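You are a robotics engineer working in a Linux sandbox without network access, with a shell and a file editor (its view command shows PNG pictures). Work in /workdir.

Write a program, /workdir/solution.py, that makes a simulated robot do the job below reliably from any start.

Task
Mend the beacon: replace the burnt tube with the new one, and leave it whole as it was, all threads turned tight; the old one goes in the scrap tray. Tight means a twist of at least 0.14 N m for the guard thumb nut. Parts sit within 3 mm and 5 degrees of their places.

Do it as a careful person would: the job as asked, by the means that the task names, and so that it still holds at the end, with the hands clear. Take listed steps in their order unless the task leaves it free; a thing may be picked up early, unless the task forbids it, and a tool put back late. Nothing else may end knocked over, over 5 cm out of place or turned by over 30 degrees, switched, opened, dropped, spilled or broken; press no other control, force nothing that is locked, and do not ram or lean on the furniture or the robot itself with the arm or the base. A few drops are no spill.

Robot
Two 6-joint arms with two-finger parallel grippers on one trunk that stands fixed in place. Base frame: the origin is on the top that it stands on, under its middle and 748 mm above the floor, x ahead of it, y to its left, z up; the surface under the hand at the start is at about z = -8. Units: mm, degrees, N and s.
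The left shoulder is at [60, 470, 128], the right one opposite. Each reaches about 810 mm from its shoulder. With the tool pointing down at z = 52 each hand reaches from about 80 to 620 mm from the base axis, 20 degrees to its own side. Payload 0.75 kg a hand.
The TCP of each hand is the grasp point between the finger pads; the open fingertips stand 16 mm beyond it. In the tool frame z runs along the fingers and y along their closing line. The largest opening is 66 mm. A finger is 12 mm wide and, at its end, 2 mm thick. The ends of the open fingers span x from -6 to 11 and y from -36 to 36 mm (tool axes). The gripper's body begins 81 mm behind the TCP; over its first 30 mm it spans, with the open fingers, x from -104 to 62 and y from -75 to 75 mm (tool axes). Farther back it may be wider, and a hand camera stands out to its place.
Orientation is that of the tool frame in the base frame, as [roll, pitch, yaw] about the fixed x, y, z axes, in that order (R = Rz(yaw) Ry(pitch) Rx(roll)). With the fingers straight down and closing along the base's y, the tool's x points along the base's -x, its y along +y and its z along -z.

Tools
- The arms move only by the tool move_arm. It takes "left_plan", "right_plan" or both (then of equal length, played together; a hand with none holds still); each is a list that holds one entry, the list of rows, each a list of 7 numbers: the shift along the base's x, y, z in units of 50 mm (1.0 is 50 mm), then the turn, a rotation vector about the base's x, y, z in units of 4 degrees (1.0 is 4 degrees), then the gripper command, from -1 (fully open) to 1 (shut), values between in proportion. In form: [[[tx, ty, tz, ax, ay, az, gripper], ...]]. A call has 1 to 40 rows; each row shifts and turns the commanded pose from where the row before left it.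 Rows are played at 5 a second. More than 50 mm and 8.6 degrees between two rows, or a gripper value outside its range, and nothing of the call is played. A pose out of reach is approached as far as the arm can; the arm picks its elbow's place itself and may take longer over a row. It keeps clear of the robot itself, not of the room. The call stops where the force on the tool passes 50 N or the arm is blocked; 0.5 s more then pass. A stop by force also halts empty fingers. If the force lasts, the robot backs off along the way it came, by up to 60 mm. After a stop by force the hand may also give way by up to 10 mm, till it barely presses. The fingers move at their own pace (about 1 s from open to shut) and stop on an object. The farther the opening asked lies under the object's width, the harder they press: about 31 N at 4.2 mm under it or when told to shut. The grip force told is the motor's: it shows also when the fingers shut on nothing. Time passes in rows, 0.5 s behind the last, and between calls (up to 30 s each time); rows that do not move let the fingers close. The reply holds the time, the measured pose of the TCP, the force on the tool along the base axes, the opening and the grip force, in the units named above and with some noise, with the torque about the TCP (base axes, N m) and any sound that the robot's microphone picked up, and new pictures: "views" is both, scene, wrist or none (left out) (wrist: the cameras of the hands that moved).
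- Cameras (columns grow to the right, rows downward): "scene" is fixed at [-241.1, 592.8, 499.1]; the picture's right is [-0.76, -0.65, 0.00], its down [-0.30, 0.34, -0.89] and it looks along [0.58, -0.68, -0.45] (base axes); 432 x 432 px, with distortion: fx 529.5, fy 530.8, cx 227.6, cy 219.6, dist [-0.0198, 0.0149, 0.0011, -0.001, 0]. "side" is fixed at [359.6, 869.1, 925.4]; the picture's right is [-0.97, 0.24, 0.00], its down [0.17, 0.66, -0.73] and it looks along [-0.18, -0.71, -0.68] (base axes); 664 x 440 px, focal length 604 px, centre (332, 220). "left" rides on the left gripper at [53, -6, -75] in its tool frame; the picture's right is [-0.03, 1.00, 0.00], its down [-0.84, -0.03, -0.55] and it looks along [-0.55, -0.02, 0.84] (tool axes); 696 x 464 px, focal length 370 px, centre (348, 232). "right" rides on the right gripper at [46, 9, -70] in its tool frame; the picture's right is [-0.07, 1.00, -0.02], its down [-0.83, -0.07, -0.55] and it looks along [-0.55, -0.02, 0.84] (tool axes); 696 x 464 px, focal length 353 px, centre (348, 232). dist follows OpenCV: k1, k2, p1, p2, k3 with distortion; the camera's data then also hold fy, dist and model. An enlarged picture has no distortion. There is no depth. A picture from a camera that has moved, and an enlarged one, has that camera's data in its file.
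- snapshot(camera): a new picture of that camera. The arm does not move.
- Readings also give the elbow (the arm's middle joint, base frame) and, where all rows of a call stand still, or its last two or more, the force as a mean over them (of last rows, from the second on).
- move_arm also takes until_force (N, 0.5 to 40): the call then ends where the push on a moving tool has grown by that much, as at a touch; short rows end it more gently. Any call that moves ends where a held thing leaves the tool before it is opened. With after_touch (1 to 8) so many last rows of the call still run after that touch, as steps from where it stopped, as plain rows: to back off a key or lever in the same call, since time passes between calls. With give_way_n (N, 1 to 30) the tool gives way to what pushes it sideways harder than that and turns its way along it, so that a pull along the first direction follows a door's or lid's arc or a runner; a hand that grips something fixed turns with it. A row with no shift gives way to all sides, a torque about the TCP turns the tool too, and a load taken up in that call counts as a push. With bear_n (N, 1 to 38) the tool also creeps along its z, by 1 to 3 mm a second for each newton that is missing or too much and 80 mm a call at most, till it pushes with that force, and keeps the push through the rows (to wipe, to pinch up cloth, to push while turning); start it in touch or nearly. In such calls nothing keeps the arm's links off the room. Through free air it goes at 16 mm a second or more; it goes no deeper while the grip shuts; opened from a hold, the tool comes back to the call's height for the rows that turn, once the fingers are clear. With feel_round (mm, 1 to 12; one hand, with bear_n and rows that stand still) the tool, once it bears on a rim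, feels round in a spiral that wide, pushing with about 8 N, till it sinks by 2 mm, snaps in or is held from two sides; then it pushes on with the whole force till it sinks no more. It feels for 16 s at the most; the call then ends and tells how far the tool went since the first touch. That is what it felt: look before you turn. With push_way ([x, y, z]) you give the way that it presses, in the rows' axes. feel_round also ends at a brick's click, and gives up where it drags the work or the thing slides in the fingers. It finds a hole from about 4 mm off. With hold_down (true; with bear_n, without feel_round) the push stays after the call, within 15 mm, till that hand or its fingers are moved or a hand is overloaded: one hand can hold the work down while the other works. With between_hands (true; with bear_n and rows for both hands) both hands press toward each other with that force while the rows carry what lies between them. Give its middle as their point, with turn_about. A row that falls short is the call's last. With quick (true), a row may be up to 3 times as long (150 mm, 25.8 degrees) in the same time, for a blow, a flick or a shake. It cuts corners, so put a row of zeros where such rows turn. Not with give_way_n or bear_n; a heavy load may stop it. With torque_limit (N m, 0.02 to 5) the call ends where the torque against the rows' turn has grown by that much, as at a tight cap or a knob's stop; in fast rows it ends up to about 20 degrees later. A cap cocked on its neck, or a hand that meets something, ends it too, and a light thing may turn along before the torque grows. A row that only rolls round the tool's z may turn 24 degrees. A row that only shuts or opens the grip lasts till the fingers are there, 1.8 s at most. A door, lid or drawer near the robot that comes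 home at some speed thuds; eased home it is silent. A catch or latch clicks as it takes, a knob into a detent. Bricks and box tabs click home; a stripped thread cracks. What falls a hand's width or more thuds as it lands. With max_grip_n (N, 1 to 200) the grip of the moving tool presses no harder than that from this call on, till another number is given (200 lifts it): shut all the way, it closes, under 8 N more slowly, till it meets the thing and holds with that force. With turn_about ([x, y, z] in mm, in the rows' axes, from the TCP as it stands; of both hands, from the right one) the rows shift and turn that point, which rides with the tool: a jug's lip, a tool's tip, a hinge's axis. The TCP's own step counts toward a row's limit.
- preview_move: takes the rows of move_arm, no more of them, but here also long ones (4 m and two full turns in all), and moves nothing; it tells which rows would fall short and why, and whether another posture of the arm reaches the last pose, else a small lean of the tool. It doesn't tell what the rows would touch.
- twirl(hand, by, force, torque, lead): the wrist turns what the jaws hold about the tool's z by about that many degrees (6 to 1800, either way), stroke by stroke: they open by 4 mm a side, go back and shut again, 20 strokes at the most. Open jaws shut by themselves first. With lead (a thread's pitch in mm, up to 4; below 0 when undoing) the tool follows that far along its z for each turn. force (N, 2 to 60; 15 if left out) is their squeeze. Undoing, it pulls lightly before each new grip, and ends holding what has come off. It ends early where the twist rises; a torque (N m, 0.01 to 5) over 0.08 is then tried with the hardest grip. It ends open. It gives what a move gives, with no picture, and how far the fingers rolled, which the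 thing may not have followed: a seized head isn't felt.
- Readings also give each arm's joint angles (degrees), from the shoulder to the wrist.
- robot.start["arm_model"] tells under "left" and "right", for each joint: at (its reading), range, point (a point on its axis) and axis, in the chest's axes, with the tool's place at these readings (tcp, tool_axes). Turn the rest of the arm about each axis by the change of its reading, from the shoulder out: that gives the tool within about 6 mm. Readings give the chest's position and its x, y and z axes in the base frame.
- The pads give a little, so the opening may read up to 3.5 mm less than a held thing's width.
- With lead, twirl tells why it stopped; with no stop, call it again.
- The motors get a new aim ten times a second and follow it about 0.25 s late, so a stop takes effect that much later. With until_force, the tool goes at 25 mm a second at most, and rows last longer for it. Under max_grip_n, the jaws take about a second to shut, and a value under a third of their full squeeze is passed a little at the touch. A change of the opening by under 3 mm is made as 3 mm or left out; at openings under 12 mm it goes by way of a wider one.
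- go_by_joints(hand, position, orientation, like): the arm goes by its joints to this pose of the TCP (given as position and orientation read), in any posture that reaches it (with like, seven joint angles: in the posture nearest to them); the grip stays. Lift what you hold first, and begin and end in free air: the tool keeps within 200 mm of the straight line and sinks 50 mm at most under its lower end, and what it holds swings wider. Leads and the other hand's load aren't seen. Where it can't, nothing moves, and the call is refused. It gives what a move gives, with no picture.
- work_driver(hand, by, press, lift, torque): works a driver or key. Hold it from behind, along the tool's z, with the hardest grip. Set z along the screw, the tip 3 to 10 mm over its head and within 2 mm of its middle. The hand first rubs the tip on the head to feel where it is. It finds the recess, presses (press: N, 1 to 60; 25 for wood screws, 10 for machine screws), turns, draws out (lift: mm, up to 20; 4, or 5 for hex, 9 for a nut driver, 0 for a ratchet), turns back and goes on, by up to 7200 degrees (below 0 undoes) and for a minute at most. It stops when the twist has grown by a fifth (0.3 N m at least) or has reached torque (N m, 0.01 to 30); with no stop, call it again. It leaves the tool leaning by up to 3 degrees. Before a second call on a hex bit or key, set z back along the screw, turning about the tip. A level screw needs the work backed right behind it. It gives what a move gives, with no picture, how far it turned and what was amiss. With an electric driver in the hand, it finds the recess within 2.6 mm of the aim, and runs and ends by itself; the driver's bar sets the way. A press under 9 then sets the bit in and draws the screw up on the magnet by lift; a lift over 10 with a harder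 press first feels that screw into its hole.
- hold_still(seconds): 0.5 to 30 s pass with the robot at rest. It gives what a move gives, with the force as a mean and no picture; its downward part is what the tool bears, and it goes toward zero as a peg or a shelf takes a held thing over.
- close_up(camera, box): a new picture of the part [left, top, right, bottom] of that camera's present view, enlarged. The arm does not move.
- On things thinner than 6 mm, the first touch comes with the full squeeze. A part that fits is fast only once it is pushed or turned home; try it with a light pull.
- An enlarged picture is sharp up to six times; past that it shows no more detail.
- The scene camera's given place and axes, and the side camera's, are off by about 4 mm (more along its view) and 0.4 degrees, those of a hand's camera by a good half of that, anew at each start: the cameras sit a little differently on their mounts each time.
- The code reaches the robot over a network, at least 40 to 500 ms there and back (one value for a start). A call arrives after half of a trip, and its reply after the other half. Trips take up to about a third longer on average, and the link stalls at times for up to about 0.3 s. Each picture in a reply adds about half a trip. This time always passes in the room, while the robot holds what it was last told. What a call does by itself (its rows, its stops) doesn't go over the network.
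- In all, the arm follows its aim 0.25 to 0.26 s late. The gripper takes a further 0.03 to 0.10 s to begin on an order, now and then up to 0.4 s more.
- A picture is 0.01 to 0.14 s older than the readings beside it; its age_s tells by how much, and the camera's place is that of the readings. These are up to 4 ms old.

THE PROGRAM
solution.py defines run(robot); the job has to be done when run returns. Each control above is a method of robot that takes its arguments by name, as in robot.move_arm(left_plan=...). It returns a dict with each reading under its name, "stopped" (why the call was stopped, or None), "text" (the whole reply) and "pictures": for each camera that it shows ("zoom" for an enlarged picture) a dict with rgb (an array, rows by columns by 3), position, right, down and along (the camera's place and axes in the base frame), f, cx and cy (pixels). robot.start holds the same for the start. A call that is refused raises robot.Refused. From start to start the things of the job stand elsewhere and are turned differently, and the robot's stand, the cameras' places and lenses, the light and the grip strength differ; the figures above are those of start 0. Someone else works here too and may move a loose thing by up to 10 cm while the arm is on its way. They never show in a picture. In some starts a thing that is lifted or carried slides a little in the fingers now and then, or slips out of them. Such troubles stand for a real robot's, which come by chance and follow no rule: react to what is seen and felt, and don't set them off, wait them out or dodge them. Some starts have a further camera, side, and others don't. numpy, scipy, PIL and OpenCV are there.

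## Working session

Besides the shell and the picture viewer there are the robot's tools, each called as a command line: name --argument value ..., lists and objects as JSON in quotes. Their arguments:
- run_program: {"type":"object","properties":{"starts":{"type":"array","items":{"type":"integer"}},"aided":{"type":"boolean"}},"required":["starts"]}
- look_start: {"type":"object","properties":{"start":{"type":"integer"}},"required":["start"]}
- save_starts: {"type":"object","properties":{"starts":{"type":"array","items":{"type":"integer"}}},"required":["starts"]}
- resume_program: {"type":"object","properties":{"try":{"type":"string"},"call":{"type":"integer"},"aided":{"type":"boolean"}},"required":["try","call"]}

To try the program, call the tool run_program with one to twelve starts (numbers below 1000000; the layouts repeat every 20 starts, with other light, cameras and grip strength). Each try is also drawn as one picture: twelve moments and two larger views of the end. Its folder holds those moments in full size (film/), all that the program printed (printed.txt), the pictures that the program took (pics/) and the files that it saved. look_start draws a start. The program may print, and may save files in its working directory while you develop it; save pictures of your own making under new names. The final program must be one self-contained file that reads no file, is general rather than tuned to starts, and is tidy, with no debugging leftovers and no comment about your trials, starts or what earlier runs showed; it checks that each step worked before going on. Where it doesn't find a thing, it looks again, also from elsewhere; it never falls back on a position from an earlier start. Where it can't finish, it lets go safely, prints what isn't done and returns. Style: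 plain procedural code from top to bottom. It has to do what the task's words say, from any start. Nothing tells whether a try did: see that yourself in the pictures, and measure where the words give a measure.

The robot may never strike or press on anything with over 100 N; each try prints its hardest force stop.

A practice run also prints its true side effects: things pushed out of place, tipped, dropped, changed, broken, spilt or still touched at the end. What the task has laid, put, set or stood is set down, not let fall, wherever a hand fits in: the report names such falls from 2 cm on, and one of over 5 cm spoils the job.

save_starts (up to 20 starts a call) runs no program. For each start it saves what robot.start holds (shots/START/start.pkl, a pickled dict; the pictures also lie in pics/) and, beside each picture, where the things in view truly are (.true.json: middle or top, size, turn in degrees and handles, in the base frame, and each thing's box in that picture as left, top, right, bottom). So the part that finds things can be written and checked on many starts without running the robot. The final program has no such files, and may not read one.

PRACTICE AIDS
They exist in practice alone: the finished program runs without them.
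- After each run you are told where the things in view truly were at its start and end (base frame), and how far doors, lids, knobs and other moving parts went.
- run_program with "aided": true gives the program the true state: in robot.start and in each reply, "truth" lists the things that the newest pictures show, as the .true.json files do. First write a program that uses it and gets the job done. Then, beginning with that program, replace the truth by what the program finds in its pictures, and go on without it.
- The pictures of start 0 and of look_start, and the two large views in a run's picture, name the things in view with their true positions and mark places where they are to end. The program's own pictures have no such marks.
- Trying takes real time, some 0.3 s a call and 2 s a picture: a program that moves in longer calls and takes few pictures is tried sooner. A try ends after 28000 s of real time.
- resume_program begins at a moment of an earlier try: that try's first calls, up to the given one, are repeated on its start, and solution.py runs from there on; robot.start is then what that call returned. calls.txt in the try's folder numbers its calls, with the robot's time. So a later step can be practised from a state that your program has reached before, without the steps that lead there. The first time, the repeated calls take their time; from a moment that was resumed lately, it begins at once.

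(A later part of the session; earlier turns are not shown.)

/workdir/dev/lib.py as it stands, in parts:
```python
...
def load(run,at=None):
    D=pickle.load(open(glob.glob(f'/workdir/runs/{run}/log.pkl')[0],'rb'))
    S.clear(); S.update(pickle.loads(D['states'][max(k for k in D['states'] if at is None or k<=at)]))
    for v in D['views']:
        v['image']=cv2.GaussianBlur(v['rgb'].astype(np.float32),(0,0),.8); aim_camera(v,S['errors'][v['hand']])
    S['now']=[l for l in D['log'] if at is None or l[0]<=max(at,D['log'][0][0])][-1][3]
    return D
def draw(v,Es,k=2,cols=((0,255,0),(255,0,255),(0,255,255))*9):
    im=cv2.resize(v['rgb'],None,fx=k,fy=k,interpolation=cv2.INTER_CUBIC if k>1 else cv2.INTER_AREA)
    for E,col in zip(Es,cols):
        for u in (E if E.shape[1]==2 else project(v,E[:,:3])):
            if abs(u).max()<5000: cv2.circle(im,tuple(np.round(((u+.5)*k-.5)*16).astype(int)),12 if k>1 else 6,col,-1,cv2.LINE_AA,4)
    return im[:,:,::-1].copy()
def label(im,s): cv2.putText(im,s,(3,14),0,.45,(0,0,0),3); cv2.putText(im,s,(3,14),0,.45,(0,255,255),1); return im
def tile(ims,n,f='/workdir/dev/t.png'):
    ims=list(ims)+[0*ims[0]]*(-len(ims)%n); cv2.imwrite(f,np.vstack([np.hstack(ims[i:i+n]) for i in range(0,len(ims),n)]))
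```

```bash
cd /workdir && cat src/p4*.py src/p5*.py
```

```text
# --------------------------------------------------- the table and its map

CELL = 5
GRID = np.stack(np.meshgrid(np.arange(-200, 700, CELL), np.arange(-650, 700, CELL), 0.0,
                            indexing="ij"), -1)[:, :, 0]
HOME = {"left": np.array([330.0, 380, 330]), "right": np.array([310.0, -330, 330])}


def table_height():
    return S["base"]["p"][2] - BASE_HEIGHT * S["size"]


def cells(points):
    index = np.round((points[..., :2] - GRID[0, 0, :2]) / CELL).astype(int)
    return np.clip(index, 0, np.array(GRID.shape[:2]) - 1)


def body(t):
    return to_world(t, np.vstack([s["points"] for s in t["shape"][0]]))


def footprint(points):
    """The cells under a convex body."""
    rim = cv2.convexHull(cells(points)[:, ::-1].astype(np.int32))
    return cv2.fillConvexPoly(np.zeros(GRID.shape[:2], np.uint8), rim, 1) > 0


def distance_from(mask):
    return ndimage.distance_transform_edt(~mask) * CELL


def carve(views):
    """Map the heights of all that is not known by name: what hides the bare table is solid."""
    heights = np.full(GRID.shape[:2], 300.0)
    paper = np.zeros(GRID.shape[:2])
    for view in views:
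        for z in range(288, -1, -12):
            pixels = project(view, GRID + UP * (table_height() + z))
            empty = in_view(view, pixels) & (sample(bare_table(view), pixels) > 0.9)
            heights[empty] = np.minimum(heights[empty], z)
        vote = (view["image"].mean(-1) > 60) * np.where(plain(view), 1, -1)
        paper += in_view(view, pixels) * sample(vote.astype(np.float32), pixels)
    depth = np.zeros(GRID.shape[1])
    for i in range(cells(np.array([150, 0]))[0], len(GRID)):  # the leaflet leans back from its foot
        depth = (depth + CELL) * (heights[i] > 0)
        heights[i] = np.minimum(heights[i], np.where(paper[i] > 0, 20, 140) + 1.6 * depth)
    heights = ndimage.median_filter(heights, 3)
    heights[(GRID[..., 0] < 30) & (abs(GRID[..., 1]) < 350)] = 0  # open air behind the table
    for t in S["things"].values():
        heights[distance_from(footprint(body(t))) < 18] = 0
    S["fixed"] = heights


def height_map(but=()):
    """How high things stand over the table, leaving out those named."""
    heights = S["fixed"].copy()
    x, y = GRID[..., 0], GRID[..., 1]
    heights[np.hypot(x, y) < 60] = 110  # the mast's foot
    heights[(x < 25) & (abs(y) < 30)] = 600  # and its pole
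    for name, t in S["things"].items():
        for s in t["shape"][0] if name not in but else ():
            points = to_world(t, s["points"])
            under = footprint(points)
            heights[under] = np.maximum(heights[under], points[:, 2].max() - table_height())
    return heights


def hand_points(p, R, width):
    """Points all over the hand, but for its fingertips."""
    tip, middle, root = finger_sections(width)
    finger = np.vstack([*np.linspace(tip, middle, 7)[1:], root])
    return p + np.vstack([finger, finger * [1, -1, 1], HAND_POINTS]) @ R.T


def crowding(heights, p, R, width):
    """0 where the hand has room to spare, growing as it comes near things or into them."""
    points = hand_points(p, R, width)
    total = 0
    for spread, weight in ((0, 1), (8, 0.3), (18, 0.05)):
        near = (points + hoop(spread, 0, count=6)[:, None]).reshape(-1, 3)
        depth = heights[tuple(cells(near).T)] + table_height() + 5 - near[:, 2]
        total += weight * np.clip(depth.max(), 0, 20)
    return total


def facing(target, R, distance):
    """Where the TCP has to be for its camera to show a target clear of the fingers."""
    return target - R @ (np.array([50, 0, -73]) + distance * np.array([-0.36, 0, 0.93]))


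def survey():
    """Look over the whole table from above with both hands."""
    for hand in HANDS:
        p, R = pose(hand)
        move(hand, [p[0] - 20, p[1], 330], R)
    views = []
    for hand, side in zip(HANDS, (1, -1)):
        for x, y, lean in ((320, 200, 10), (210, 110, 10), (90, 100, 0), (90, 170, 22), (220, 240, 15)):
            move(hand, [x, side * y, 330], down(180, -lean), 45)
            views.append(look(hand))
        move(hand, HOME[hand], down(180), 45)
        views.append(look(hand))
        seen = np.vstack([hues(v)[v["image"].mean(-1) > 60] for v in views if v["hand"] == hand])
        counts = ndimage.gaussian_filter(np.histogram2d(*seen.T, 100, [[-1, 1], [-1, 1]])[0], 1)
        common = np.argwhere((counts == ndimage.maximum_filter(counts, 7)) & (counts > 0.2 * counts.max()))
        S["table hue"][hand] = min(common, key=sum) / 50 - 0.99  # the bluest common colour
    return views


# ------------------------------------------------------------- calibration

def whole_beacon(p, R):
    return dict(thing("base", p, R), shape=assembly(S["fitted"]))


def sight_beacon(views):
    """Find the whole beacon by its amber dome; give the views that agree on it, each with its fit."""
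    found = []
    for view in views:
        hue = hues(view)
        amber = ndimage.binary_closing((hue[..., 0] > 0.3) & (hue[..., 1] > 0.7), iterations=4)
        for blob in blobs(amber, 400)[:3]:
            guess = whole_beacon(at_height(view, blob.mean(0), 75) - UP * 45, np.eye(3))
            t = search(view, spun(guess, range(-180, 0, 9)), [20, 20, 0], [9, 9, 15, 3, 3, 5],
                       [view["fingers"]])
            if t["match"] > 0.5 and shown(view, t) > 0.4:
                found.append((view, t))
    if not found:
        return []
    best = max(found, key=lambda pair: pair[1]["match"] * shown(*pair))[1]
    found = [(view, t if t["R"][:, 0] @ best["R"][:, 0] > 0 else dict(t, R=t["R"] @ yawed(180)))
             for view, t in found]
    return [(view, t) for view, t in found
            if norm(t["p"] - best["p"]) < 90 and t["R"][:, 0] @ best["R"][:, 0] > 0.97]


def calibrate(sightings):
    """Find both arms' errors, and the beacon's place and size, from views of it and of the fingers."""
    def unpack(x):
        base = dict(whole_beacon(x[30:33], yawed(x[33])), size=1 + x[34])
        return dict(left=x[:15], right=x[15:30]), base

    def misses(x, pairs):
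        errors, base = unpack(x)
        result = []
        for view, on_base, points, targets, normals, _ in pairs:
            aim_camera(view, errors[view["hand"]])
            pixels = project(view, to_world(base if on_base else view["fingers"], points))
            result.append(((targets - pixels) * normals).sum(1))
        return np.concatenate(result)

    arm_sigma = [1.5, 1.5, 1.5, 3, 3, 3, 1, 1, 1, 2.2, 2.2, 2.2, 0.2, 0.2, 0.2]
    sigma = np.array(arm_sigma * 2 + [1e4, 1e4, 1e4, 1e4, 0.03])
    x = np.r_[np.zeros(30), sightings[-1][1]["p"], heading(sightings[-1][1]["R"][:, 0]), 0]
    fits = [(view, True, dict(t)) for view, t in sightings]
    for view in S["finger views"]:
        fits.append((view, False, fit([dict(view, fingers=NOTHING)], view["fingers"], [3, 3, 3, 0, 0, 0],
                                      reaches=(14, 10, 6, 4, 3, 2))))
    for reach, spreads in ((3, (50, 10, 3, 1)), (3, (1, 1)), (2, (0.7, 0.7))):
        pairs = []
        for view, on_base, t in fits:
            E = edges(view, t, [view["fingers"]] * on_base)
            points, pixels, normals, way, weights = match_edges(view, E, reach)
            pairs.append((view, on_base, to_local(t, points), pixels + normals * way[:, None], normals, weights))
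        weights = np.concatenate([pair[-1] for pair in pairs])
        for spread in spreads:
            now = misses(x, pairs)
            J = np.array([now - misses(x + nudge, pairs) for nudge in np.eye(len(x)) / 1000]).T * 1000
            x += robust_step(J, now, weights * max(spread, 1) ** 2, spread, x, sigma)
        left = misses(x, pairs)
        errors, base = unpack(x)
        fits = [(view, on_base, base if on_base else view["fingers"]) for view, on_base, _ in fits]
    S.update(errors=errors, size=base["size"], base=base)
    S["things"]["base"] = base
    return np.mean(abs(left[weights > 0]) < 1)


def close_sightings(hand, count):
    """See the beacon from near by, in postures as unlike one another as there is room for."""
    heights, target = height_map(), S["base"]["p"] + UP * 20
    home = heading(SHOULDER[hand] - target)
    turns = [leaning(lean, home + side) @ down(yaw) for lean in (0, 15, 30, 45)
             for side in (-60, -30, 0, 30, 60) for yaw in home + np.arange(-100, 101, 25)]
    poses = [(facing(target, R, distance), R) for R in turns for distance in (215, 270)]
    poses = [(p, R) for p, R in poses if p[2] > target[2] + 125
             and strain(hand, p, R) == 0 and crowding(heights, p, R, 66) == 0]
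    postures = np.array([joints_for(hand, *pair) for pair in poses]).reshape(-1, 6) * [1, 2, 2, 1.5, 1.5, 0.6]
    chosen = [postures[:, 1].argmax()] if poses else []
    while 0 < len(chosen) < count:
        chosen.append(norm(postures[:, None] - postures[chosen]).min(1).argmax())
    sightings = []
    for i in sorted(set(chosen), key=lambda i: postures[i, 5]):
        if not sightings:
            move(hand, (poses[i][0] + HOME[hand] * [1, 1, 1.3]) / 2, down(180), 45)
        move(hand, *poses[i], 40)
        view = look(hand)
        t = search(view, [S["base"]], [20, 20, 0], [9, 9, 9, 3, 3, 3], [view["fingers"]])
        sightings.append((view, t))
    move(hand, (pose(hand)[0] + HOME[hand] * [1, 1, 1.3]) / 2, down(180), 45)
    move(hand, HOME[hand], down(180), 45)
    return [(view, t) for view, t in sightings if t["match"] > 0.45]


def take_bearings():
    """Survey the table, calibrate the arms on the beacon and give the views."""
    views = survey()
    sightings = sight_beacon(views)
    if not sightings:
        views = survey()
        sightings = sight_beacon(views)
    if not sightings:
        raise RuntimeError("the beacon was not found")
    S["finger views"] = views[2::3]
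    calibrate(sightings)
    carve([aim_camera(view, S["errors"][view["hand"]]) for view in views])
    sightings = [(view, S["base"]) for view, _ in sightings]
    S["main"] = min(HANDS, key=lambda hand: norm(SHOULDER[hand] - S["base"]["p"]))
    for hand in HANDS:
        closer = close_sightings(hand, 6 if hand == S["main"] else 4)
        sightings += closer
        views += [view for view, _ in closer]
    if calibrate(sightings) < 0.6:
        raise RuntimeError("the views of the beacon do not agree")
    arrow = [sum(sample(view["image"], project(view, to_world(S["base"], [0, y, 0]))).sum()
                 for view, _ in sightings) for y in (-43.5, 43.5)]
    if arrow[1] > arrow[0]:  # the base's -y is the side with the white arrow
        S["base"]["R"] = S["base"]["R"] @ yawed(180)
    return [aim_camera(view, S["errors"][view["hand"]]) for view in views]


# ------------------------------------------------ finding and moving parts

# For each part: the fingertips' height on it, its width there, the squeeze.
GRIPS = {"guard": (79.5, 22.7, 25), "dome": (46, 54.3, 15), "lens": (36, 46.3, 15),
         "ring": (4, 40.3, 15), "nut": (6, 20.7, 20), "tube": (5.5, 23.7, 20)}
# How a part can rest on the table: its tilt and the height of its origin.
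RESTS = {"tube": ((103, 20.1), (0, 11.3), (35, 11.4))}
ON_TABLE = [4, 4, 1.5, 0.3, 0.3, 0]
IN_HAND = [2, 0.7, 2, 1.5, 4, 0]
LEAST_MATCH = 0.55


def carried(hand):
    """The thing in a hand, where it is now."""
    (p, R), t = pose(hand), S["held"][hand]
    return dict(t, p=p + R @ t["p"], R=R @ t["R"])


def note_hold(hand, t):
    p, R = pose(hand)
    S["held"][hand] = dict(t, p=R.T @ (t["p"] - p), R=R.T @ t["R"])


def pose_to_put(hand, goal):
    """The hand's pose that brings what it holds to a goal."""
    R = goal["R"] @ S["held"][hand]["R"].T
    return goal["p"] - R @ S["held"][hand]["p"], R


def pose_to_take(t, yaw=-90):
    R = t["R"] @ down(yaw)
    return to_world(t, UP * GRIPS[t["kind"]][0]) - R @ TIP, R


def gap_for(kind):
    return min(66, GRIPS[kind][1] * S["size"] + 14)


def travel(hand, p, R):
    """Go to a pose, no higher than it takes to clear all that is on the way."""
    heights = ndimage.maximum_filter(height_map(), 5) + table_height()
    points = np.vstack([hand_points(0, np.eye(3), opening(hand)), TIP])
    if hand in S["held"]:
        points = np.vstack([points, body(S["held"][hand])])
    start, start_R = pose(hand)
    level = min(start[2], p[2])
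    for at, q in zip(np.linspace(start, p, 25), np.linspace(joints(hand), joints_for(hand, p, R), 25)):
        there = at + points @ chain(hand, q)[1].T
        needed = at[2] + (heights[tuple(cells(there).T)] - there[:, 2]).max() + 10
        level = max(level, min(needed, table_height() + 240))
    stages = [(np.r_[start[:2], level], start_R)] * int(level > start[2] + 3)
    stages += [(np.r_[p[:2], level], R)] * int(level > p[2] + 3) + [(p, R)]
    for stage in stages:
        stopped = move(hand, *stage)
        if stopped:
            return stopped
    return None


def go_home(hand):
    if norm(pose(hand)[0] - HOME[hand]) > 30:
        travel(hand, HOME[hand], down(180))


def take_turn(hand):
    """Clear the table's middle for one hand."""
    go_home("right" if hand == "left" else "left")


def set_fitted(parts):
    S["fitted"] = parts
    S["base"] = S["things"]["base"] = dict(S["base"], shape=assembly(parts))


def follow_base(view, others=(), span=15):
    """Bring the base's place up to date; tell whether the view shows it."""
    sigma = [3, 3, 0.7, 0, 0, 3]
    t = fit([view], S["base"], sigma, others)
    if t["match"] < 0.7:
        turns = range(-span // 15 * 6, span // 15 * 6 + 1, 6)
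        t = max(t, search(view, spun(S["base"], turns), [span, span, 0], sigma, others),
                key=lambda t: t["match"])
    if t["match"] > 0.45:
        S["base"] = S["things"]["base"] = t
    return t["match"] > 0.45


def outlooks(hand, target, distance):
    """Poses that show a target, the easiest first."""
    heights, home = height_map(), heading(SHOULDER[hand] - target)
    found = []
    for yaw in (0, 60, -60, 120, -120):
        turns = [leaning(lean, home) @ down(home + yaw) for lean in (0, 15, -15, 30, 45)]
        poses = [(facing(target, R, distance), R) for R in turns]
        costs = [strain(hand, p, R) + crowding(heights, p, R, 66) for p, R in poses]
        found.append((min(costs), poses[np.argmin(costs)]))
    found.sort(key=lambda pair: pair[0])
    return [outlook for cost, outlook in found if cost < found[0][0] + 3]


def find_base(hand):
    for outlook in outlooks(hand, S["base"]["p"], 340):
        travel(hand, *outlook)
        if follow_base(look(hand), [carried(hand)] if hand in S["held"] else [], 120):
            return
    raise RuntimeError("the beacon's base was not found")


def resting(kind, place, rests=None):
    """The ways in which a part may rest at a place on the table."""
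    guesses = []
    for angle, height in rests or RESTS.get(kind, ((0, 0),)):
        t = thing(kind, np.r_[place[:2], table_height() + height * S["size"]], turn([0, angle, 0]))
        guesses += spun(t, range(0, 360, 15) if angle else range(0, 180, 10) if kind == "guard" else [0])
    return guesses


def sigma_for(t):
    return ON_TABLE[:5] + [8 * (t["kind"] == "guard" or tilt(t["R"]) > 5)]


def sight_tube(views):
    """The likeliest places of the new tube: small white things on the bare table."""
    found = []
    for view in views:
        table, light = bare_table(view), view["image"].mean(-1)
        white = plain(view) & (light > 0.9 * (light * table).sum() / (table.sum() + 1))
        for blob in blobs(ndimage.binary_opening(white, iterations=2), 60):
            place = at_height(view, blob.mean(0), table_height() + 18)
            pixel = norm(place - view["C"]) / view["f"]
            around = sample(table, project(view, place + hoop(42, 0))).mean()
            if len(blob) * pixel ** 2 < 3500 and around > 0.45 and pixel < 2:
                t = search(view, resting("tube", place), [14, 14, 0], ON_TABLE[:5] + [8])
                found.append(dict(t, merit=t["match"] * shown(view, t)))
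    votes = [sum(u["merit"] ** 4 for u in found if norm(u["p"] - t["p"]) < 20) + t["merit"] for t in found]
    return [found[i] for i in np.argsort(votes)[::-1]]


def see(view, t, span=15):
    """The thing as the view shows it near its last place, or None."""
    others = [u for u in S["things"].values() if norm(u["p"] - t["p"]) > 40]
    turns = (0, -15, 15) if sigma_for(t)[5] else (0,)
    seen = search(view, spun(t, turns), [span, span, 0], sigma_for(t), others)
    return seen if seen["match"] > LEAST_MATCH else None


def find(hand, name):
    """Look for a loose part, first where it was, then all round there."""
    t = S["things"][name]
    travel(hand, *outlooks(hand, body(t).mean(0), 200)[0])
    view = look(hand)
    seen = see(view, t)
    if not seen:
        seen = search(view, resting(t["kind"], t["p"]), [25, 25, 0], ON_TABLE[:5] + [8])
        if seen["match"] < LEAST_MATCH:
            raise RuntimeError(f"the {name} was not found")
    S["things"][name] = seen
    return seen


def check_hold(hand, view):
    """Measure how the thing lies in the fingers; tell whether it is still there."""
    t = carried(hand)
    if not holds(hand, t["kind"]):
        return False
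    sigma = [2, 2, 2, 3, 3, 3 * (t["kind"] == "guard")]
    seen = fit([view], t, sigma)
    note_hold(hand, seen)
    return True


def holds(hand, kind):
    return -4.5 < opening(hand) - GRIPS[kind][1] * S["size"] < 2.5


def close_on(hand, t, p, R):
    """Go down to a thing and grip it."""
    above = (pose(hand)[0] - p) @ UP
    settle(hand, p + UP * above, R, 1.2)
    lower(hand, p + UP * 8, R, 12)
    lower(hand, p, R)
    grip(hand, 0, GRIPS[t["kind"]][2])
    if holds(hand, t["kind"]):
        note_hold(hand, t)
        return True
    let_go(hand, t["kind"], above)
    return False


def let_go(hand, kind, height):
    grip(hand, gap_for(kind))
    S["held"].pop(hand, None)
    p, R = pose(hand)
    move(hand, p + UP * 12, R, 6)
    move(hand, p + UP * height, R)


def parking_place(hand, kind):
    """A clear place for a part, near the beacon and out of the hands' way."""
    heights = height_map()
    top = body(thing(kind, np.zeros(3), np.eye(3)))[:, 2].max()
    room = distance_from((heights > 0) | (GRID[..., 0] < 20) | (S["ceiling"] < top + 15))
    spare = room - GRIPS[kind][1] / 2 - 30 * (kind == "guard")
    cost = norm(GRID - S["base"]["p"]) - 4 * np.minimum(spare, 35) + 1e4 * (spare < 12)
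    cost += 0.5 * abs(norm((GRID - SHOULDER[hand])[..., :2]) - 370)
    best = (np.inf, None)
    for i in np.argsort(cost[::3, ::3], axis=None)[:250]:
        place, spent = GRID[::3, ::3].reshape(-1, 3)[i] + UP * table_height(), cost[::3, ::3].flat[i]
        for yaw in (0, 30, -30, 60, -60, 90, -90) if spent < best[0] else ():
            t = thing(kind, place, yawed(heading(carried(hand)["R"][:, 0]) + yaw))
            p, R = pose_to_put(hand, t)
            trouble = strain(hand, p, R) + strain(hand, p + UP * 70, R) + crowding(heights, p, R, gap_for(kind))
            trouble += max(0, 15 - room[tuple(cells(body(t)).T)].min())
            best = min(best, (spent + 50 * trouble + 0.3 * abs(yaw), t), key=lambda pair: pair[0])
    return best[1]


def set_down(hand, name, goal):
    """Stand what the hand holds on the table."""
    p, R = pose_to_put(hand, goal)
    travel(hand, p + UP * 22, R)
    check_hold(hand, look(hand))
    p, R = pose_to_put(hand, goal)
    lower(hand, p + UP * 6, R, 8)
    lower(hand, p - UP * 2, R, 2.5)
    t = carried(hand)
    S["things"][name] = dict(goal, p=np.r_[t["p"][:2], goal["p"][2]])
    ease(hand)
    let_go(hand, t["kind"], body(t)[:, 2].max() - p[2] + 30)


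def ease(hand):
    """Take back the push that the motors have built up."""
    steer(hand, joints(hand), -S["lead"][hand])


# How far a part has to rise to come clear of what it sits over.
CLEAR = {"guard": 80, "dome": 70, "lens": 61, "ring": 58, "nut": 22, "tube": 22}


def take_off(hand, kind):
    """Lift a part off the beacon and park it."""
    take_turn(hand)
    grip(hand, gap_for(kind))
    for _ in range(3):
        t = seated(kind)
        p, R = pose_to_take(t)
        top = body(S["base"])[:, 2].max()
        travel(hand, np.r_[p[:2], top + 32], R)
        view = look(hand)
        if not follow_base(view):
            find_base(hand)
            continue
        t = fit([view], seated(kind), [1.5, 1.5, 0, 0, 0, 0])
        p, R = pose_to_take(t)
        if close_on(hand, t, p, R):
            break
    else:
        raise RuntimeError(f"the {kind} could not be gripped")
    set_fitted([part for part in S["fitted"] if part[0] != kind])
    lower(hand, p + UP * 20, R, 7, UP)
    lower(hand, p + UP * CLEAR[kind] * S["size"], R, 20, UP)
    check_hold(hand, look(hand))
    set_down(hand, kind, parking_place(hand, kind))
```

```bash
cd /workdir && cat src/p6*.py src/p7*.py src/p8*.py; cat dev/wrap.py dev/build.py dev/lib.py
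```

```text
# -------------------------------------------------------------- thumb nuts

STROKE = 40  # as far as the fingers can turn beside the guard
THREAD = 5.3  # how far a nut rises from tight to free


def nut_pose(hand, x, risen=0, roll=0):
    """The hand's pose on the nut at x, leaning a little away from the guard."""
    nut = seated("nut", x)
    outward = heading(nut["p"] - S["base"]["p"])
    poses = []
    for yaw in (outward, outward + 180):
        R = leaning(4.5, outward) @ down(yaw)
        poses.append((to_world(nut, UP * (GRIPS["nut"][0] + risen)) - R @ [2, 0, 16], R))
    p, R = min(poses, key=lambda pair: abs(joints_for(hand, *pair)[5] - S["roll"].get((hand, x), 0)))
    S["roll"][hand, x] = joints_for(hand, p, R)[5]
    return p, R @ yawed(roll)


def nut_hand(x):
    def effort(hand):
        p, R = nut_pose(hand, x)
        return strain(hand, p + UP * 60, R) + (hand != S["main"])
    return min(HANDS, key=effort)


def nut_rise(view, x, risen):
    """How far the nut at x stands over its seat."""
    set_fitted([part for part in S["fitted"] if part != ("nut", x)])
    nut = seated("nut", x)
    nut["p"] = nut["p"] + UP * risen * S["size"]
    nut = search(view, [nut], [6, 6, 0], [3, 3, 2, 0, 0, 0])
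    follow_base(view, [nut])
    return to_local(seated("nut", x), nut["p"])


def strokes(hand, way, count, squeeze):
    """Turn the nut on (way 1) or off (way -1) in quick strokes."""
    half, shut = read_pose(hand)[1][:, 2] * way * STROKE / 2, GRIPS["nut"][1] * S["size"] - squeeze
    there = [row(hand, rotation=half, width=shut)] * 2 + [row(hand, width=shut)]
    back = [row(hand, rotation=-half)] * 2 + [row(hand)]
    return play(hand, (there + back) * count, max_grip_n=200)


def reach_nut(hand, x, risen, roll):
    grip(hand, GRIPS["nut"][1] * S["size"] + 7)
    p, R = nut_pose(hand, x, risen)
    outward = unit((p - S["base"]["p"]) * [1, 1, 0])
    travel(hand, p + UP * 30 + outward * 15, R)
    if not follow_base(look(hand)):
        find_base(hand)
    p, R = nut_pose(hand, x, risen)
    settle(hand, p + UP * 20, R, 1)
    lower(hand, p, R)
    settle(hand, *nut_pose(hand, x, risen, roll), 1)


def unscrew(x):
    hand, name = nut_hand(x), f"nut {STUDS.index(x) + 1}"
    take_turn(hand)
    reach_nut(hand, x, 0, STROKE / 2)
    risen = 0
    for batch in range(11):
        nut_rise(look(hand), x, risen)
        settle(hand, *nut_pose(hand, x, risen, STROKE / 2), 1)
        strokes(hand, -1, 6, 20)
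        risen = min(THREAD, risen + 0.53)
    nut_rise(look(hand), x, risen)
    p, R = nut_pose(hand, x, risen)
    p -= R[:, 0] * 1.3
    settle(hand, p, R, 1)
    grip(hand, 0, GRIPS["nut"][2])
    note_hold(hand, thing("nut", to_world(seated("nut", x), UP * risen), yawed(heading(R[:, 0]) + 90)))
    lower(hand, p + UP * 16, R, 4, UP)
    check_hold(hand, look(hand))
    set_down(hand, name, parking_place(hand, "nut"))


# --------------------------------------------------------------- the tubes

def side_grips(t):
    """Ways to take a tube that is not upright, the best first: cost, hand, pose."""
    heights, coil, angle = height_map(but=["new tube"]), heading(t["R"][:, 2]), tilt(t["R"])
    ways = []
    for skew in (57, 70, 80, 90) if angle > 60 else (0, 17, 35):  # between the fingers and the tube's axis
        for camera in (coil + 180, coil):
            for sideways in (0, 20, -20):
                R = turn(t["R"][:, 2] * sideways) @ leaning(angle - skew, coil) @ down(camera)
                along = 11.5 + 0.2 * max(0, skew - 75 + 8 * (camera == coil))
                p = to_world(t, UP * along) - R @ (TIP - [0, 0, 3.5])
                for hand in HANDS:
                    cost = crowding(heights, p, R, gap_for("tube")) + strain(hand, p, R) + strain(hand, p + UP * 50, R)
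                    cost += 0.5 * (skew > 60) + abs(angle - skew) / 100 + abs(sideways) / 40
                    ways.append((cost + 0.3 * (camera == coil) + 0.3 * (hand != S["main"]), hand, p, R))
    return sorted(ways, key=lambda way: way[0])


def standing_place(hand):
    """Where and how the hand can stand the tube that it holds: upright, or else on its rim and pins."""
    heights = height_map()
    room = distance_from((heights > 0) | (GRID[..., 0] < 20) | (S["ceiling"] < 80))
    cost = 0.3 * norm(GRID - S["base"]["p"]) - 4 * np.minimum(room, 70)
    for arm in {hand, S["main"]}:
        cost += 0.5 * abs(norm((GRID - SHOULDER[arm])[..., :2]) - 370)
    back = -S["held"][hand]["R"][2]  # towards the wrist, in the tube's frame
    angle, height = RESTS["tube"][1 if back[2] > 0.45 else 2]
    best = (np.inf, None)
    for i in np.argsort(cost[::4, ::4], axis=None)[:120]:
        place = GRID[::4, ::4].reshape(-1, 3)[i] + UP * (table_height() + height * S["size"])
        spent = cost[::4, ::4].flat[i] + 50 * strain(S["main"], place + UP * 90, down(180))
        for towards in range(0, 360, 20) if spent < best[0] else ():
            t = thing("tube", place, leaning(-angle, towards) @ yawed(towards - heading(back)))
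            p, R = pose_to_put(hand, t)
            trouble = strain(hand, p, R) + strain(hand, p + UP * 60, R) + crowding(heights, p, R, gap_for("tube"))
            swing = abs(joints_for(hand, p, R) - joints(hand))[3:].sum()
            best = min(best, (spent + 50 * trouble + 0.2 * swing, t), key=lambda pair: pair[0])
    return best[1]


def stand_tube():
    """Stand the new tube on its pins."""
    for _ in range(6):
        hand = side_grips(S["things"]["new tube"])[0][1]
        take_turn(hand)
        grip(hand, 66)
        t = find(hand, "new tube")
        if tilt(t["R"]) < 10:
            return
        _, hand, p, R = side_grips(t)[0]
        take_turn(hand)
        grip(hand, gap_for("tube"))
        travel(hand, p + UP * 45, R)
        seen = see(look(hand), t) or t
        p = p + seen["p"] - t["p"]
        if close_on(hand, seen, p, R):
            del S["things"]["new tube"]
            rise(hand, 25, 10)
            check_hold(hand, look(hand))
            set_down(hand, "new tube", standing_place(hand))
    raise RuntimeError("the new tube could not be stood up")


def pulling_pose(hand, towards):
    """The left hand astride the burnt tube or the right one on it, leaning towards a heading."""
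    R = down(towards + 180, -38)
    if hand == "left":
        return S["base"]["p"] + yawed(towards)[:, 0] * 14 - R @ [-1.7, 0, 16], R
    return to_world(S["base"], UP * 11.5) - R @ (TIP - [0, 0, 3.5]), R


def plan_pull():
    """The headings towards which the two hands lean, nearly opposite to one another."""
    heights, costs = height_map(but=["base"]), {}
    for hand in HANDS:
        for towards in range(-180, 180, 5):
            p, R = pulling_pose(hand, towards)
            q = joints_for(hand, p, R)
            off_axis = abs(wrap(2 * (towards - heading(S["base"]["R"][:, 0])))) / 2
            costs[hand, towards] = (strain(hand, p, R) + strain(hand, p + UP * 60, R) + crowding(heights, p, R, 50)
                                    + 6 * abs(np.sin(np.radians(q[3:5])).prod())
                                    + 0.7 * (hand == "left" and 18 < off_axis < 50))
    pairs = [(a, wrap(a + apart)) for a in range(-180, 180, 5) for apart in range(155, 206, 5)]
    best = min(pairs, key=lambda ab: costs["left", ab[0]] + costs["right", ab[1]] - abs(wrap(ab[0] - ab[1])) / 15)
    return dict(zip(HANDS, best))


def keep_clear(p, R, width):
    """Keep tall things from being parked where a hand will be."""
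    points = hand_points(p, R, width)
    ceiling = np.full(GRID.shape[:2], 999.0)
    np.minimum.at(ceiling, tuple(cells(points).T), points[:, 2] - table_height())
    S["ceiling"] = np.minimum(S["ceiling"], ndimage.minimum_filter(ceiling, 9))


# ----------------------------------------------------------------- the job

def prepare(robot):
    S.clear()
    S.update({"robot": robot, "now": robot.start, "size": 1.0, "things": {}, "held": {}, "roll": {},
              "table hue": {}, "ceiling": np.full(GRID.shape[:2], 999.0),
              "errors": {hand: np.zeros(15) for hand in HANDS},
              "lead": {hand: np.zeros(6) for hand in HANDS}, "width": dict.fromkeys(HANDS, 66),
              "fitted": [(kind, 0) for kind in ("tube", "ring", "lens", "dome", "guard")]
              + [("nut", x) for x in STUDS]})
    views = take_bearings()
    places = sight_tube(views)
    if not places:
        raise RuntimeError("the new tube was not found")
    S["things"]["new tube"] = places[0]
    carve(views)
    for hand, towards in plan_pull().items():
        keep_clear(*pulling_pose(hand, towards), 50)


def run(robot):
    prepare(robot)
    stand_tube()
    for x in STUDS:
        unscrew(x)
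    for kind in ("guard", "dome", "lens", "ring"):
        take_off(S["main"], kind)

# ======== development wrapper (not part of the final program)
import pickle as _pk, copy as _cp, traceback as _tb, time as _tm
np.set_printoptions(precision=2, suppress=True, linewidth=200)
_LOG=[]; _VIEWS=[]; _FITS=[]; _STATES={}; _N=[RESUME_AT]; _TRUTH={}
_call0,_look0,_fit0,_search0=call,look,fit,search
def _small(S): return {k:v for k,v in S.items() if k not in('robot','now','views','finger views')}
def call(control,**k):
    r=_call0(control,**k); _N[0]+=1
    _LOG.append((_N[0],control,k,{a:b for a,b in S['now'].items() if a not in('pictures','arm_model')}))
    for t in r.get('truth',[]): _TRUTH[t['name']]=t
    _LOG[-1][3]['lead']=_cp.deepcopy(S.get('lead'))
    return r
def look(hand):
    v=_look0(hand); v['id']=len(_VIEWS); v['n']=_N[0]
    _VIEWS.append({**{k:x for k,x in v.items() if k!='image'},'rgb':S['now']['pictures'][hand]['rgb'],'width':opening(hand),'truth':S['now'].get('truth')})
    return v
_depth=[0]
def _note(views,t,others):
    if not _depth[0]:
        who=[f.name for f in _tb.extract_stack()[:-2]][-3:]
        for v in views: _FITS.append(dict(view=v.get('id'),n=v.get('n'),kind=t.get('kind'),p=t['p'],R=t['R'],size=t['size'],match=t['match'],who=who,C=v['C'],VR=v['R'],px=project(v,edges(v,t,[*others,v['fingers']])[:,:3]).astype(np.float32)))
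def fit(views,t,sigma,others=(),**k):
    r=_fit0(views,t,sigma,others,**k); _note(views,r,others); return r
def search(view,g,span,sigma,others=(),**k):
    _depth[0]+=1
    try: r=_search0(view,g,span,sigma,others,**k)
    finally: _depth[0]-=1
    _note([view],r,others); return r
def say(*a): print('[%d %.0fs]'%(_N[0],S['now']['t']),*a)
def show(h,tag=''):
    r=S['now']; say(tag,pose(h)[0],'F',r[h+'_ft_force'],r[h+'_ft_torque'],'w',r[h+'_width'],r[h+'_grasp_force'],r['stopped'] or '')
def tr(*names):
    r=call('snapshot',camera='scene')
    for t in r.get('truth',[]):
        if not names or any(n in t['name'] for n in names): print('      T',t['name'],t.get('centre'),t['yaw'],t.get('tilt'),t.get('foot_top_z'))
def szoom(p,half=40,cam='scene'):
    c=call('snapshot',camera=cam)['pictures'][cam]; d=np.array(p)-c['position']; u=np.array([d@c['right'],d@c['down']])/(d@c['along'])*c['f']+[c['cx'],c['cy']]
    call('close_up',camera=cam,box=[int(x) for x in(u[0]-half,u[1]-half,u[0]+half,u[1]+half)])
def mark(tag=''):
    _STATES[_N[0]]=_pk.dumps(_small(S)); say('MARK',tag)
def _brief(x):
    if isinstance(x,dict) and 'p' in x: return '<%s %s yaw %.1f tilt %.1f m %.2f>'%(x.get('kind'),x['p'].round(1),heading(x['R'][:,0]),tilt(x['R']),x.get('match',-1))
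    if isinstance(x,dict): return '{..}'
    if isinstance(x,np.ndarray): return str(x.round(2)) if x.ndim==1 and x.size<16 else 'A'
    if isinstance(x,(list,tuple)): return '('+' '.join(_brief(y) for y in x[:3])+')'
    if isinstance(x,float): return '%.2f'%x
    return str(x)
def _trace(name,marks):
    f=globals()[name]
    def g(*a,**k):
        if marks: mark(name+_brief(a))
        r=f(*a,**k); say(' '*2+name+_brief(a),'->',_brief(r)); return r
    globals()[name]=g
for _n in TRACE.split():
    if _n.strip('*') in globals(): _trace(_n.strip('*'),_n.endswith('*'))
_run0=globals().get('run')
def run(robot):
    t0=_tm.time()
    try:
        if RESUME_STATE:
            import base64,zlib
            S.update(_pk.loads(zlib.decompress(base64.b64decode(RESUME_STATE)))); S['robot']=robot; S['now']=robot.start; S.setdefault('views',[])
        (globals().get('experiment') or _run0)(robot)
    except Exception: print(_tb.format_exc())
    mark('end'); print('real',_tm.time()-t0,'cpu',_tm.process_time())
    _pk.dump(dict(log=_LOG,views=_VIEWS,fits=_FITS,states=_STATES),open('log.pkl','wb'))
"""build.py [final] | [exp.py] [TRY CALL]"""
import sys,glob,pickle,base64,zlib
a=sys.argv[1:]
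src=''.join(open(f).read() for f in sorted(glob.glob('/workdir/src/p*.py')))
if a[:1]!=['final']:
    exp=open(a.pop(0)).read() if a and a[0].endswith('.py') else ''
    st,at='',0
    if a:
        at=int(a[1]); st=base64.b64encode(zlib.compress(pickle.load(open(f'/workdir/runs/{a[0]}/log.pkl','rb'))['states'][at])).decode()
    src+=f'\nRESUME_AT={at}\nRESUME_STATE="{st}"\nTRACE={open("/workdir/dev/trace.txt").read()!r}\n'+exp+open('/workdir/dev/wrap.py').read()
open('/workdir/solution.py','w').write(src.rstrip()+'\n'); compile(src,'solution.py','exec'); print(len(src.split('\n')),'lines')
import glob,pickle,sys,time,json
exec(''.join(open(f).read() for f in sorted(glob.glob('/workdir/src/p*.py'))))
np.set_printoptions(precision=2,suppress=True,linewidth=200)
def load(run,at=None):
    D=pickle.load(open(glob.glob(f'/workdir/runs/{run}/log.pkl')[0],'rb'))
    S.clear(); S.update(pickle.loads(D['states'][max(k for k in D['states'] if at is None or k<=at)]))
    for v in D['views']:
        v['image']=cv2.GaussianBlur(v['rgb'].astype(np.float32),(0,0),.8); aim_camera(v,S['errors'][v['hand']])
    S['now']=[l for l in D['log'] if at is None or l[0]<=max(at,D['log'][0][0])][-1][3]
    return D
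def draw(v,Es,k=2,cols=((0,255,0),(255,0,255),(0,255,255))*9):
    im=cv2.resize(v['rgb'],None,fx=k,fy=k,interpolation=cv2.INTER_CUBIC if k>1 else cv2.INTER_AREA)
    for E,col in zip(Es,cols):
        for u in (E if E.shape[1]==2 else project(v,E[:,:3])):
            if abs(u).max()<5000: cv2.circle(im,tuple(np.round(((u+.5)*k-.5)*16).astype(int)),12 if k>1 else 6,col,-1,cv2.LINE_AA,4)
    return im[:,:,::-1].copy()
def label(im,s): cv2.putText(im,s,(3,14),0,.45,(0,0,0),3); cv2.putText(im,s,(3,14),0,.45,(0,255,255),1); return im
def tile(ims,n,f='/workdir/dev/t.png'):
    ims=list(ims)+[0*ims[0]]*(-len(ims)%n); cv2.imwrite(f,np.vstack([np.hstack(ims[i:i+n]) for i in range(0,len(ims),n)]))
```

```bash
cd /workdir && echo "stand_tube* unscrew* take_off* calibrate set_down find see check_hold close_on nut_rise follow_base plan_pull standing_place parking_place" > dev/trace.txt && python dev/build.py && cat > dev/ov.py <<'E'
"""ov.py RUN [from to] [filter]  : tile views with their fits -> dev/t.png (env K scale, N columns, CROP)"""
import os
exec(open('/workdir/dev/lib.py').read())
a=sys.argv[1:]
D=load(a[0]+'*' if len(a[0])<4 else a[0])
lo,hi=(int(a[1]),int(a[2])) if len(a)>2 else (0,10**6)
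flt=a[3] if len(a)>3 else ''
K=float(os.environ.get('K',.7)); ims=[]
for v in D['views']:
    if not lo<=v['n']<=hi: continue
    fs=[f for f in D['fits'] if f['view']==v['id']]
    if flt and not any(flt in ' '.join(f['who']) for f in fs): continue
    im=draw(v,[] if os.environ.get('RAW') else [f['px'] for f in fs[-3:]],K)
    if os.environ.get('CROP'):
        c=[int(float(x)*K) for x in os.environ['CROP'].split(',')]; im=im[c[1]:c[3],c[0]:c[2]].copy()
    ims.append(label(im,'%d %s '%(v['n'],v['hand'][0])+' '.join('%s:%.2f'%(f['kind'],f['match']) for f in fs[-3:])))
ims=ims[::int(os.environ.get('STEP',1))]
print(len(ims)); tile(ims,min(len(ims),int(os.environ.get('N',3))))
E
```

```text
1341 lines
```

run_program --starts '[2,14]' --aided true

```text
start 2: the program ran to its end; ended at 251 s after 193 calls; force stops 0; side effects: the hand isn't clear of beacon tube; picture: runs/018_start2/film.png
truly, at the start (base frame, mm): beacon base middle [157.0, 206.0, 25.0], turned -96.0 degrees; new tube middle [436.0, 444.0, 13.0], turned -146.0 degrees; amber dome middle [157.0, 206.0, 67.0], turned -96.0 degrees; wire guard middle [157.0, 206.0, 80.0], turned -96.0 degrees; guard thumb nut middle [163.0, 263.0, 46.0], turned 36.0 degrees; guard thumb nut middle [152.0, 148.0, 46.0], turned 144.0 degrees; scrap top [406.0, -192.0, 2.0], turned -71.0 degrees; spare tube holder middle [334.0, 418.0, 7.0], turned -121.0 degrees; alarm clock middle [652.0, -440.0, 75.0], turned -127.0 degrees; scrap tray middle [406.0, -192.0, 17.0], turned -71.0 degrees; fuse bin middle [490.0, 631.0, 65.0], turned -90.0 degrees; leaflet middle [521.0, 130.0, 134.0], turned -86.0 degrees
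truly, at the end (base frame, mm): beacon base middle [157.0, 206.0, 25.0], turned -96.0 degrees; new tube middle [318.0, 198.0, 28.0], turned 69.0 degrees; amber dome middle [157.0, 206.0, 67.0], turned -96.0 degrees; wire guard middle [157.0, 206.0, 80.0], turned -96.0 degrees; guard thumb nut middle [163.0, 263.0, 46.0], turned 36.0 degrees; guard thumb nut middle [152.0, 148.0, 46.0], turned 144.0 degrees; scrap top [406.0, -192.0, 2.0], turned -71.0 degrees; leaflet middle [521.0, 130.0, 134.0], turned -86.0 degrees; spare tube holder middle [334.0, 418.0, 7.0], turned -121.0 degrees; scrap tray middle [406.0, -192.0, 17.0], turned -71.0 degrees
yaw 49.6 tilt 102.8 m 0.95>) -> <tube [316.8 229.7  14.6] yaw 53.4 tilt 102.7 m 0.92>
[121 175s]   find(left new tube) -> <tube [316.8 229.7  14.6] yaw 53.4 tilt 102.7 m 0.92>
[124 180s]   see({..} <tube [316.8 229.7  14.6] yaw 53.4 tilt 102.7 m 0.92>) -> <tube [318.5 229.1  14.8] yaw 52.5 tilt 102.7 m 0.90>
[129 185s]   close_on(left <tube [318.5 229.1  14.8] yaw 52.5 tilt 102.7 m 0.90> [306.82 213.42  23.24]) -> True
[131 186s]   check_hold(left {..}) -> True
[131 186s]   standing_place(left) -> <tube [300.  170.    5.8] yaw -114.3 tilt 35.0 m -1.00>
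[134 190s]   check_hold(left {..}) -> True
[140 196s]   set_down(left new tube <tube [300.  170.    5.8] yaw -114.3 tilt 35.0 m -1.00>) -> None
[144 202s]   see({..} <tube [295.  164.7   5.8] yaw -114.3 tilt 35.0 m -1.00>) -> <tube [283.2 172.8   5.8] yaw -90.3 tilt 35.1 m 0.80>
[144 202s]   find(left new tube) -> <tube [283.2 172.8   5.8] yaw -90.3 tilt 35.1 m 0.80>
[147 205s]   see({..} <tube [283.2 172.8   5.8] yaw -90.3 tilt 35.1 m 0.80>) -> <tube [282.6 173.    5.4] yaw -88.0 tilt 35.2 m 0.66>
[160 219s]   close_on(left <tube [282.6 173.    5.4] yaw -88.0 tilt 35.2 m 0.66> [281.61 163.36  26.98]) -> False
[164 223s]   see({..} <tube [283.2 172.8   5.8] yaw -90.3 tilt 35.1 m 0.80>) -> <tube [287.1 175.3   5.8] yaw -80.1 tilt 35.1 m 0.73>
[164 223s]   find(left new tube) -> <tube [287.1 175.3   5.8] yaw -80.1 tilt 35.1 m 0.73>
[167 226s]   see({..} <tube [287.1 175.3   5.8] yaw -80.1 tilt 35.1 m 0.73>) -> <tube [286.1 176.4   5.6] yaw -76.2 tilt 35.2 m 0.62>
[177 236s]   close_on(left <tube [286.1 176.4   5.6] yaw -76.2 tilt 35.2 m 0.62> [286.81 166.72  27.12]) -> True
[179 237s]   check_hold(left {..}) -> True
[179 237s]   standing_place(left) -> <tube [320.  210.    5.7] yaw -108.3 tilt 0.0 m -1.00>
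[181 240s]   check_hold(left {..}) -> True
[193 251s]   set_down(left new tube <tube [320.  210.    5.7] yaw -108.3 tilt 0.0 m -1.00>) -> None
Traceback (most recent call last):
  File "solution.py", line 1337, in run
    (globals().get('experiment') or _run0)(robot)
    ~~~~~~~~~~~~~~~~~~~~~~~~~~~~~~~~~~~~~~^^^^^^^
  File "solution.py", line 1265, in run
    stand_tube()
    ~~~~~~~~~~^^
  File "solution.py", line 1326, in g
    r=f(*a,**k); say(' '*2+name+_brief(a),'->',_brief(r)); return r
  File "solution.py", line 1208, in stand_tube
    raise RuntimeError("the new tube could not be stood up")
RuntimeError: the new tube could not be stood up

[193 251s] MARK end
real 188.40330028533936 cpu 32.021833061

start 14: the program ran to its end; ended at 133 s after 82 calls; force stops 0; side effects: none; picture: runs/018_start14/film.png
truly, at the start (base frame, mm): beacon base middle [298.0, 183.0, 24.0], turned -96.0 degrees; new tube middle [369.0, -46.0, 11.0], turned -76.0 degrees; amber dome middle [299.0, 184.0, 69.0], turned -96.0 degrees; wire guard middle [298.0, 183.0, 83.0], turned -96.0 degrees; guard thumb nut middle [305.0, 244.0, 47.0], turned 127.0 degrees; guard thumb nut middle [291.0, 121.0, 45.0], turned -96.0 degrees; scrap top [305.0, -173.0, -2.0], turned -64.0 degrees; spare tube holder middle [478.0, 242.0, 5.0], turned -123.0 degrees; alarm clock middle [546.0, -604.0, 67.0], turned -112.0 degrees; scrap tray middle [305.0, -173.0, 11.0], turned -64.0 degrees
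truly, at the end (base frame, mm): beacon base middle [298.0, 183.0, 24.0], turned -96.0 degrees; new tube middle [212.0, -149.0, 11.0], turned 30.0 degrees; amber dome middle [299.0, 184.0, 69.0], turned -96.0 degrees; wire guard middle [298.0, 183.0, 83.0], turned -96.0 degrees; guard thumb nut middle [305.0, 244.0, 47.0], turned 127.0 degrees; guard thumb nut middle [291.0, 121.0, 45.0], turned -96.0 degrees; scrap top [305.0, -173.0, -2.0], turned -64.0 degrees; spare tube holder middle [478.0, 242.0, 5.0], turned -123.0 degrees; scrap tray middle [305.0, -173.0, 11.0], turned -64.0 degrees; alarm clock middle [546.0, -604.0, 67.0], turned -112.0 degrees
[26 21s]   calibrate((({..} <base [288.2 170.4  42.4] yaw -94.0 tilt 2.4 m 0.72>) ({..} <base [288.  170.4  42.6] yaw -94.1 tilt 2.5 m 0.74>) ({..} <base [276.7 175.4  42.2] yaw -94.2 tilt 2.7 m 0.86>))) -> 0.84
[52 82s]   calibrate((({..} <base [302.4 189.3  28.6] yaw -95.3 tilt 0.0 m -1.00>) ({..} <base [302.4 189.3  28.6] yaw -95.3 tilt 0.0 m -1.00>) ({..} <base [302.4 189.3  28.6] yaw -95.3 tilt 0.0 m -1.00>))) -> 0.79
[52 82s]   plan_pull() -> {..}
[52 82s] MARK stand_tube()
[56 96s]   see({..} <tube [354.7 -36.5  14.3] yaw 145.6 tilt 103.0 m 0.99>) -> <tube [348.4 -35.7  14.6] yaw 145.4 tilt 102.8 m 0.87>
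[56 96s]   find(right new tube) -> <tube [348.4 -35.7  14.6] yaw 145.4 tilt 102.8 m 0.87>
[59 100s]   see({..} <tube [348.4 -35.7  14.6] yaw 145.4 tilt 102.8 m 0.87>) -> <tube [348.9 -35.6  14. ] yaw 145.6 tilt 102.5 m 0.89>
[66 108s]   close_on(right <tube [348.9 -35.6  14. ] yaw 145.6 tilt 102.5 m 0.89> [365.7  -47.19  22.17]) -> True
[68 110s]   check_hold(right {..}) -> True
[68 110s]   standing_place(right) -> <tube [140.  110.    5.3] yaw 3.1 tilt 35.0 m -1.00>
[70 113s]   check_hold(right {..}) -> True
[78 125s]   set_down(right new tube <tube [140.  110.    5.3] yaw 3.1 tilt 35.0 m -1.00>) -> None
[82 133s]   see({..} <tube [163.6 111.6   5.3] yaw 3.1 tilt 35.0 m -1.00>) -> None
Traceback (most recent call last):
  File "solution.py", line 1337, in run
    (globals().get('experiment') or _run0)(robot)
    ~~~~~~~~~~~~~~~~~~~~~~~~~~~~~~~~~~~~~~^^^^^^^
  File "solution.py", line 1265, in run
    stand_tube()
    ~~~~~~~~~~^^
  File "solution.py", line 1326, in g
    r=f(*a,**k); say(' '*2+name+_brief(a),'->',_brief(r)); return r
  File "solution.py", line 1194, in stand_tube
    t = find(hand, "new tube")
  File "solution.py", line 1326, in g
    r=f(*a,**k); say(' '*2+name+_brief(a),'->',_brief(r)); return r
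  File "solution.py", line 958, in find
    raise RuntimeError(f"the {name} was not found")
RuntimeError: the new tube was not found

[82 133s] MARK end
real 115.36025881767273 cpu 28.919556643
```

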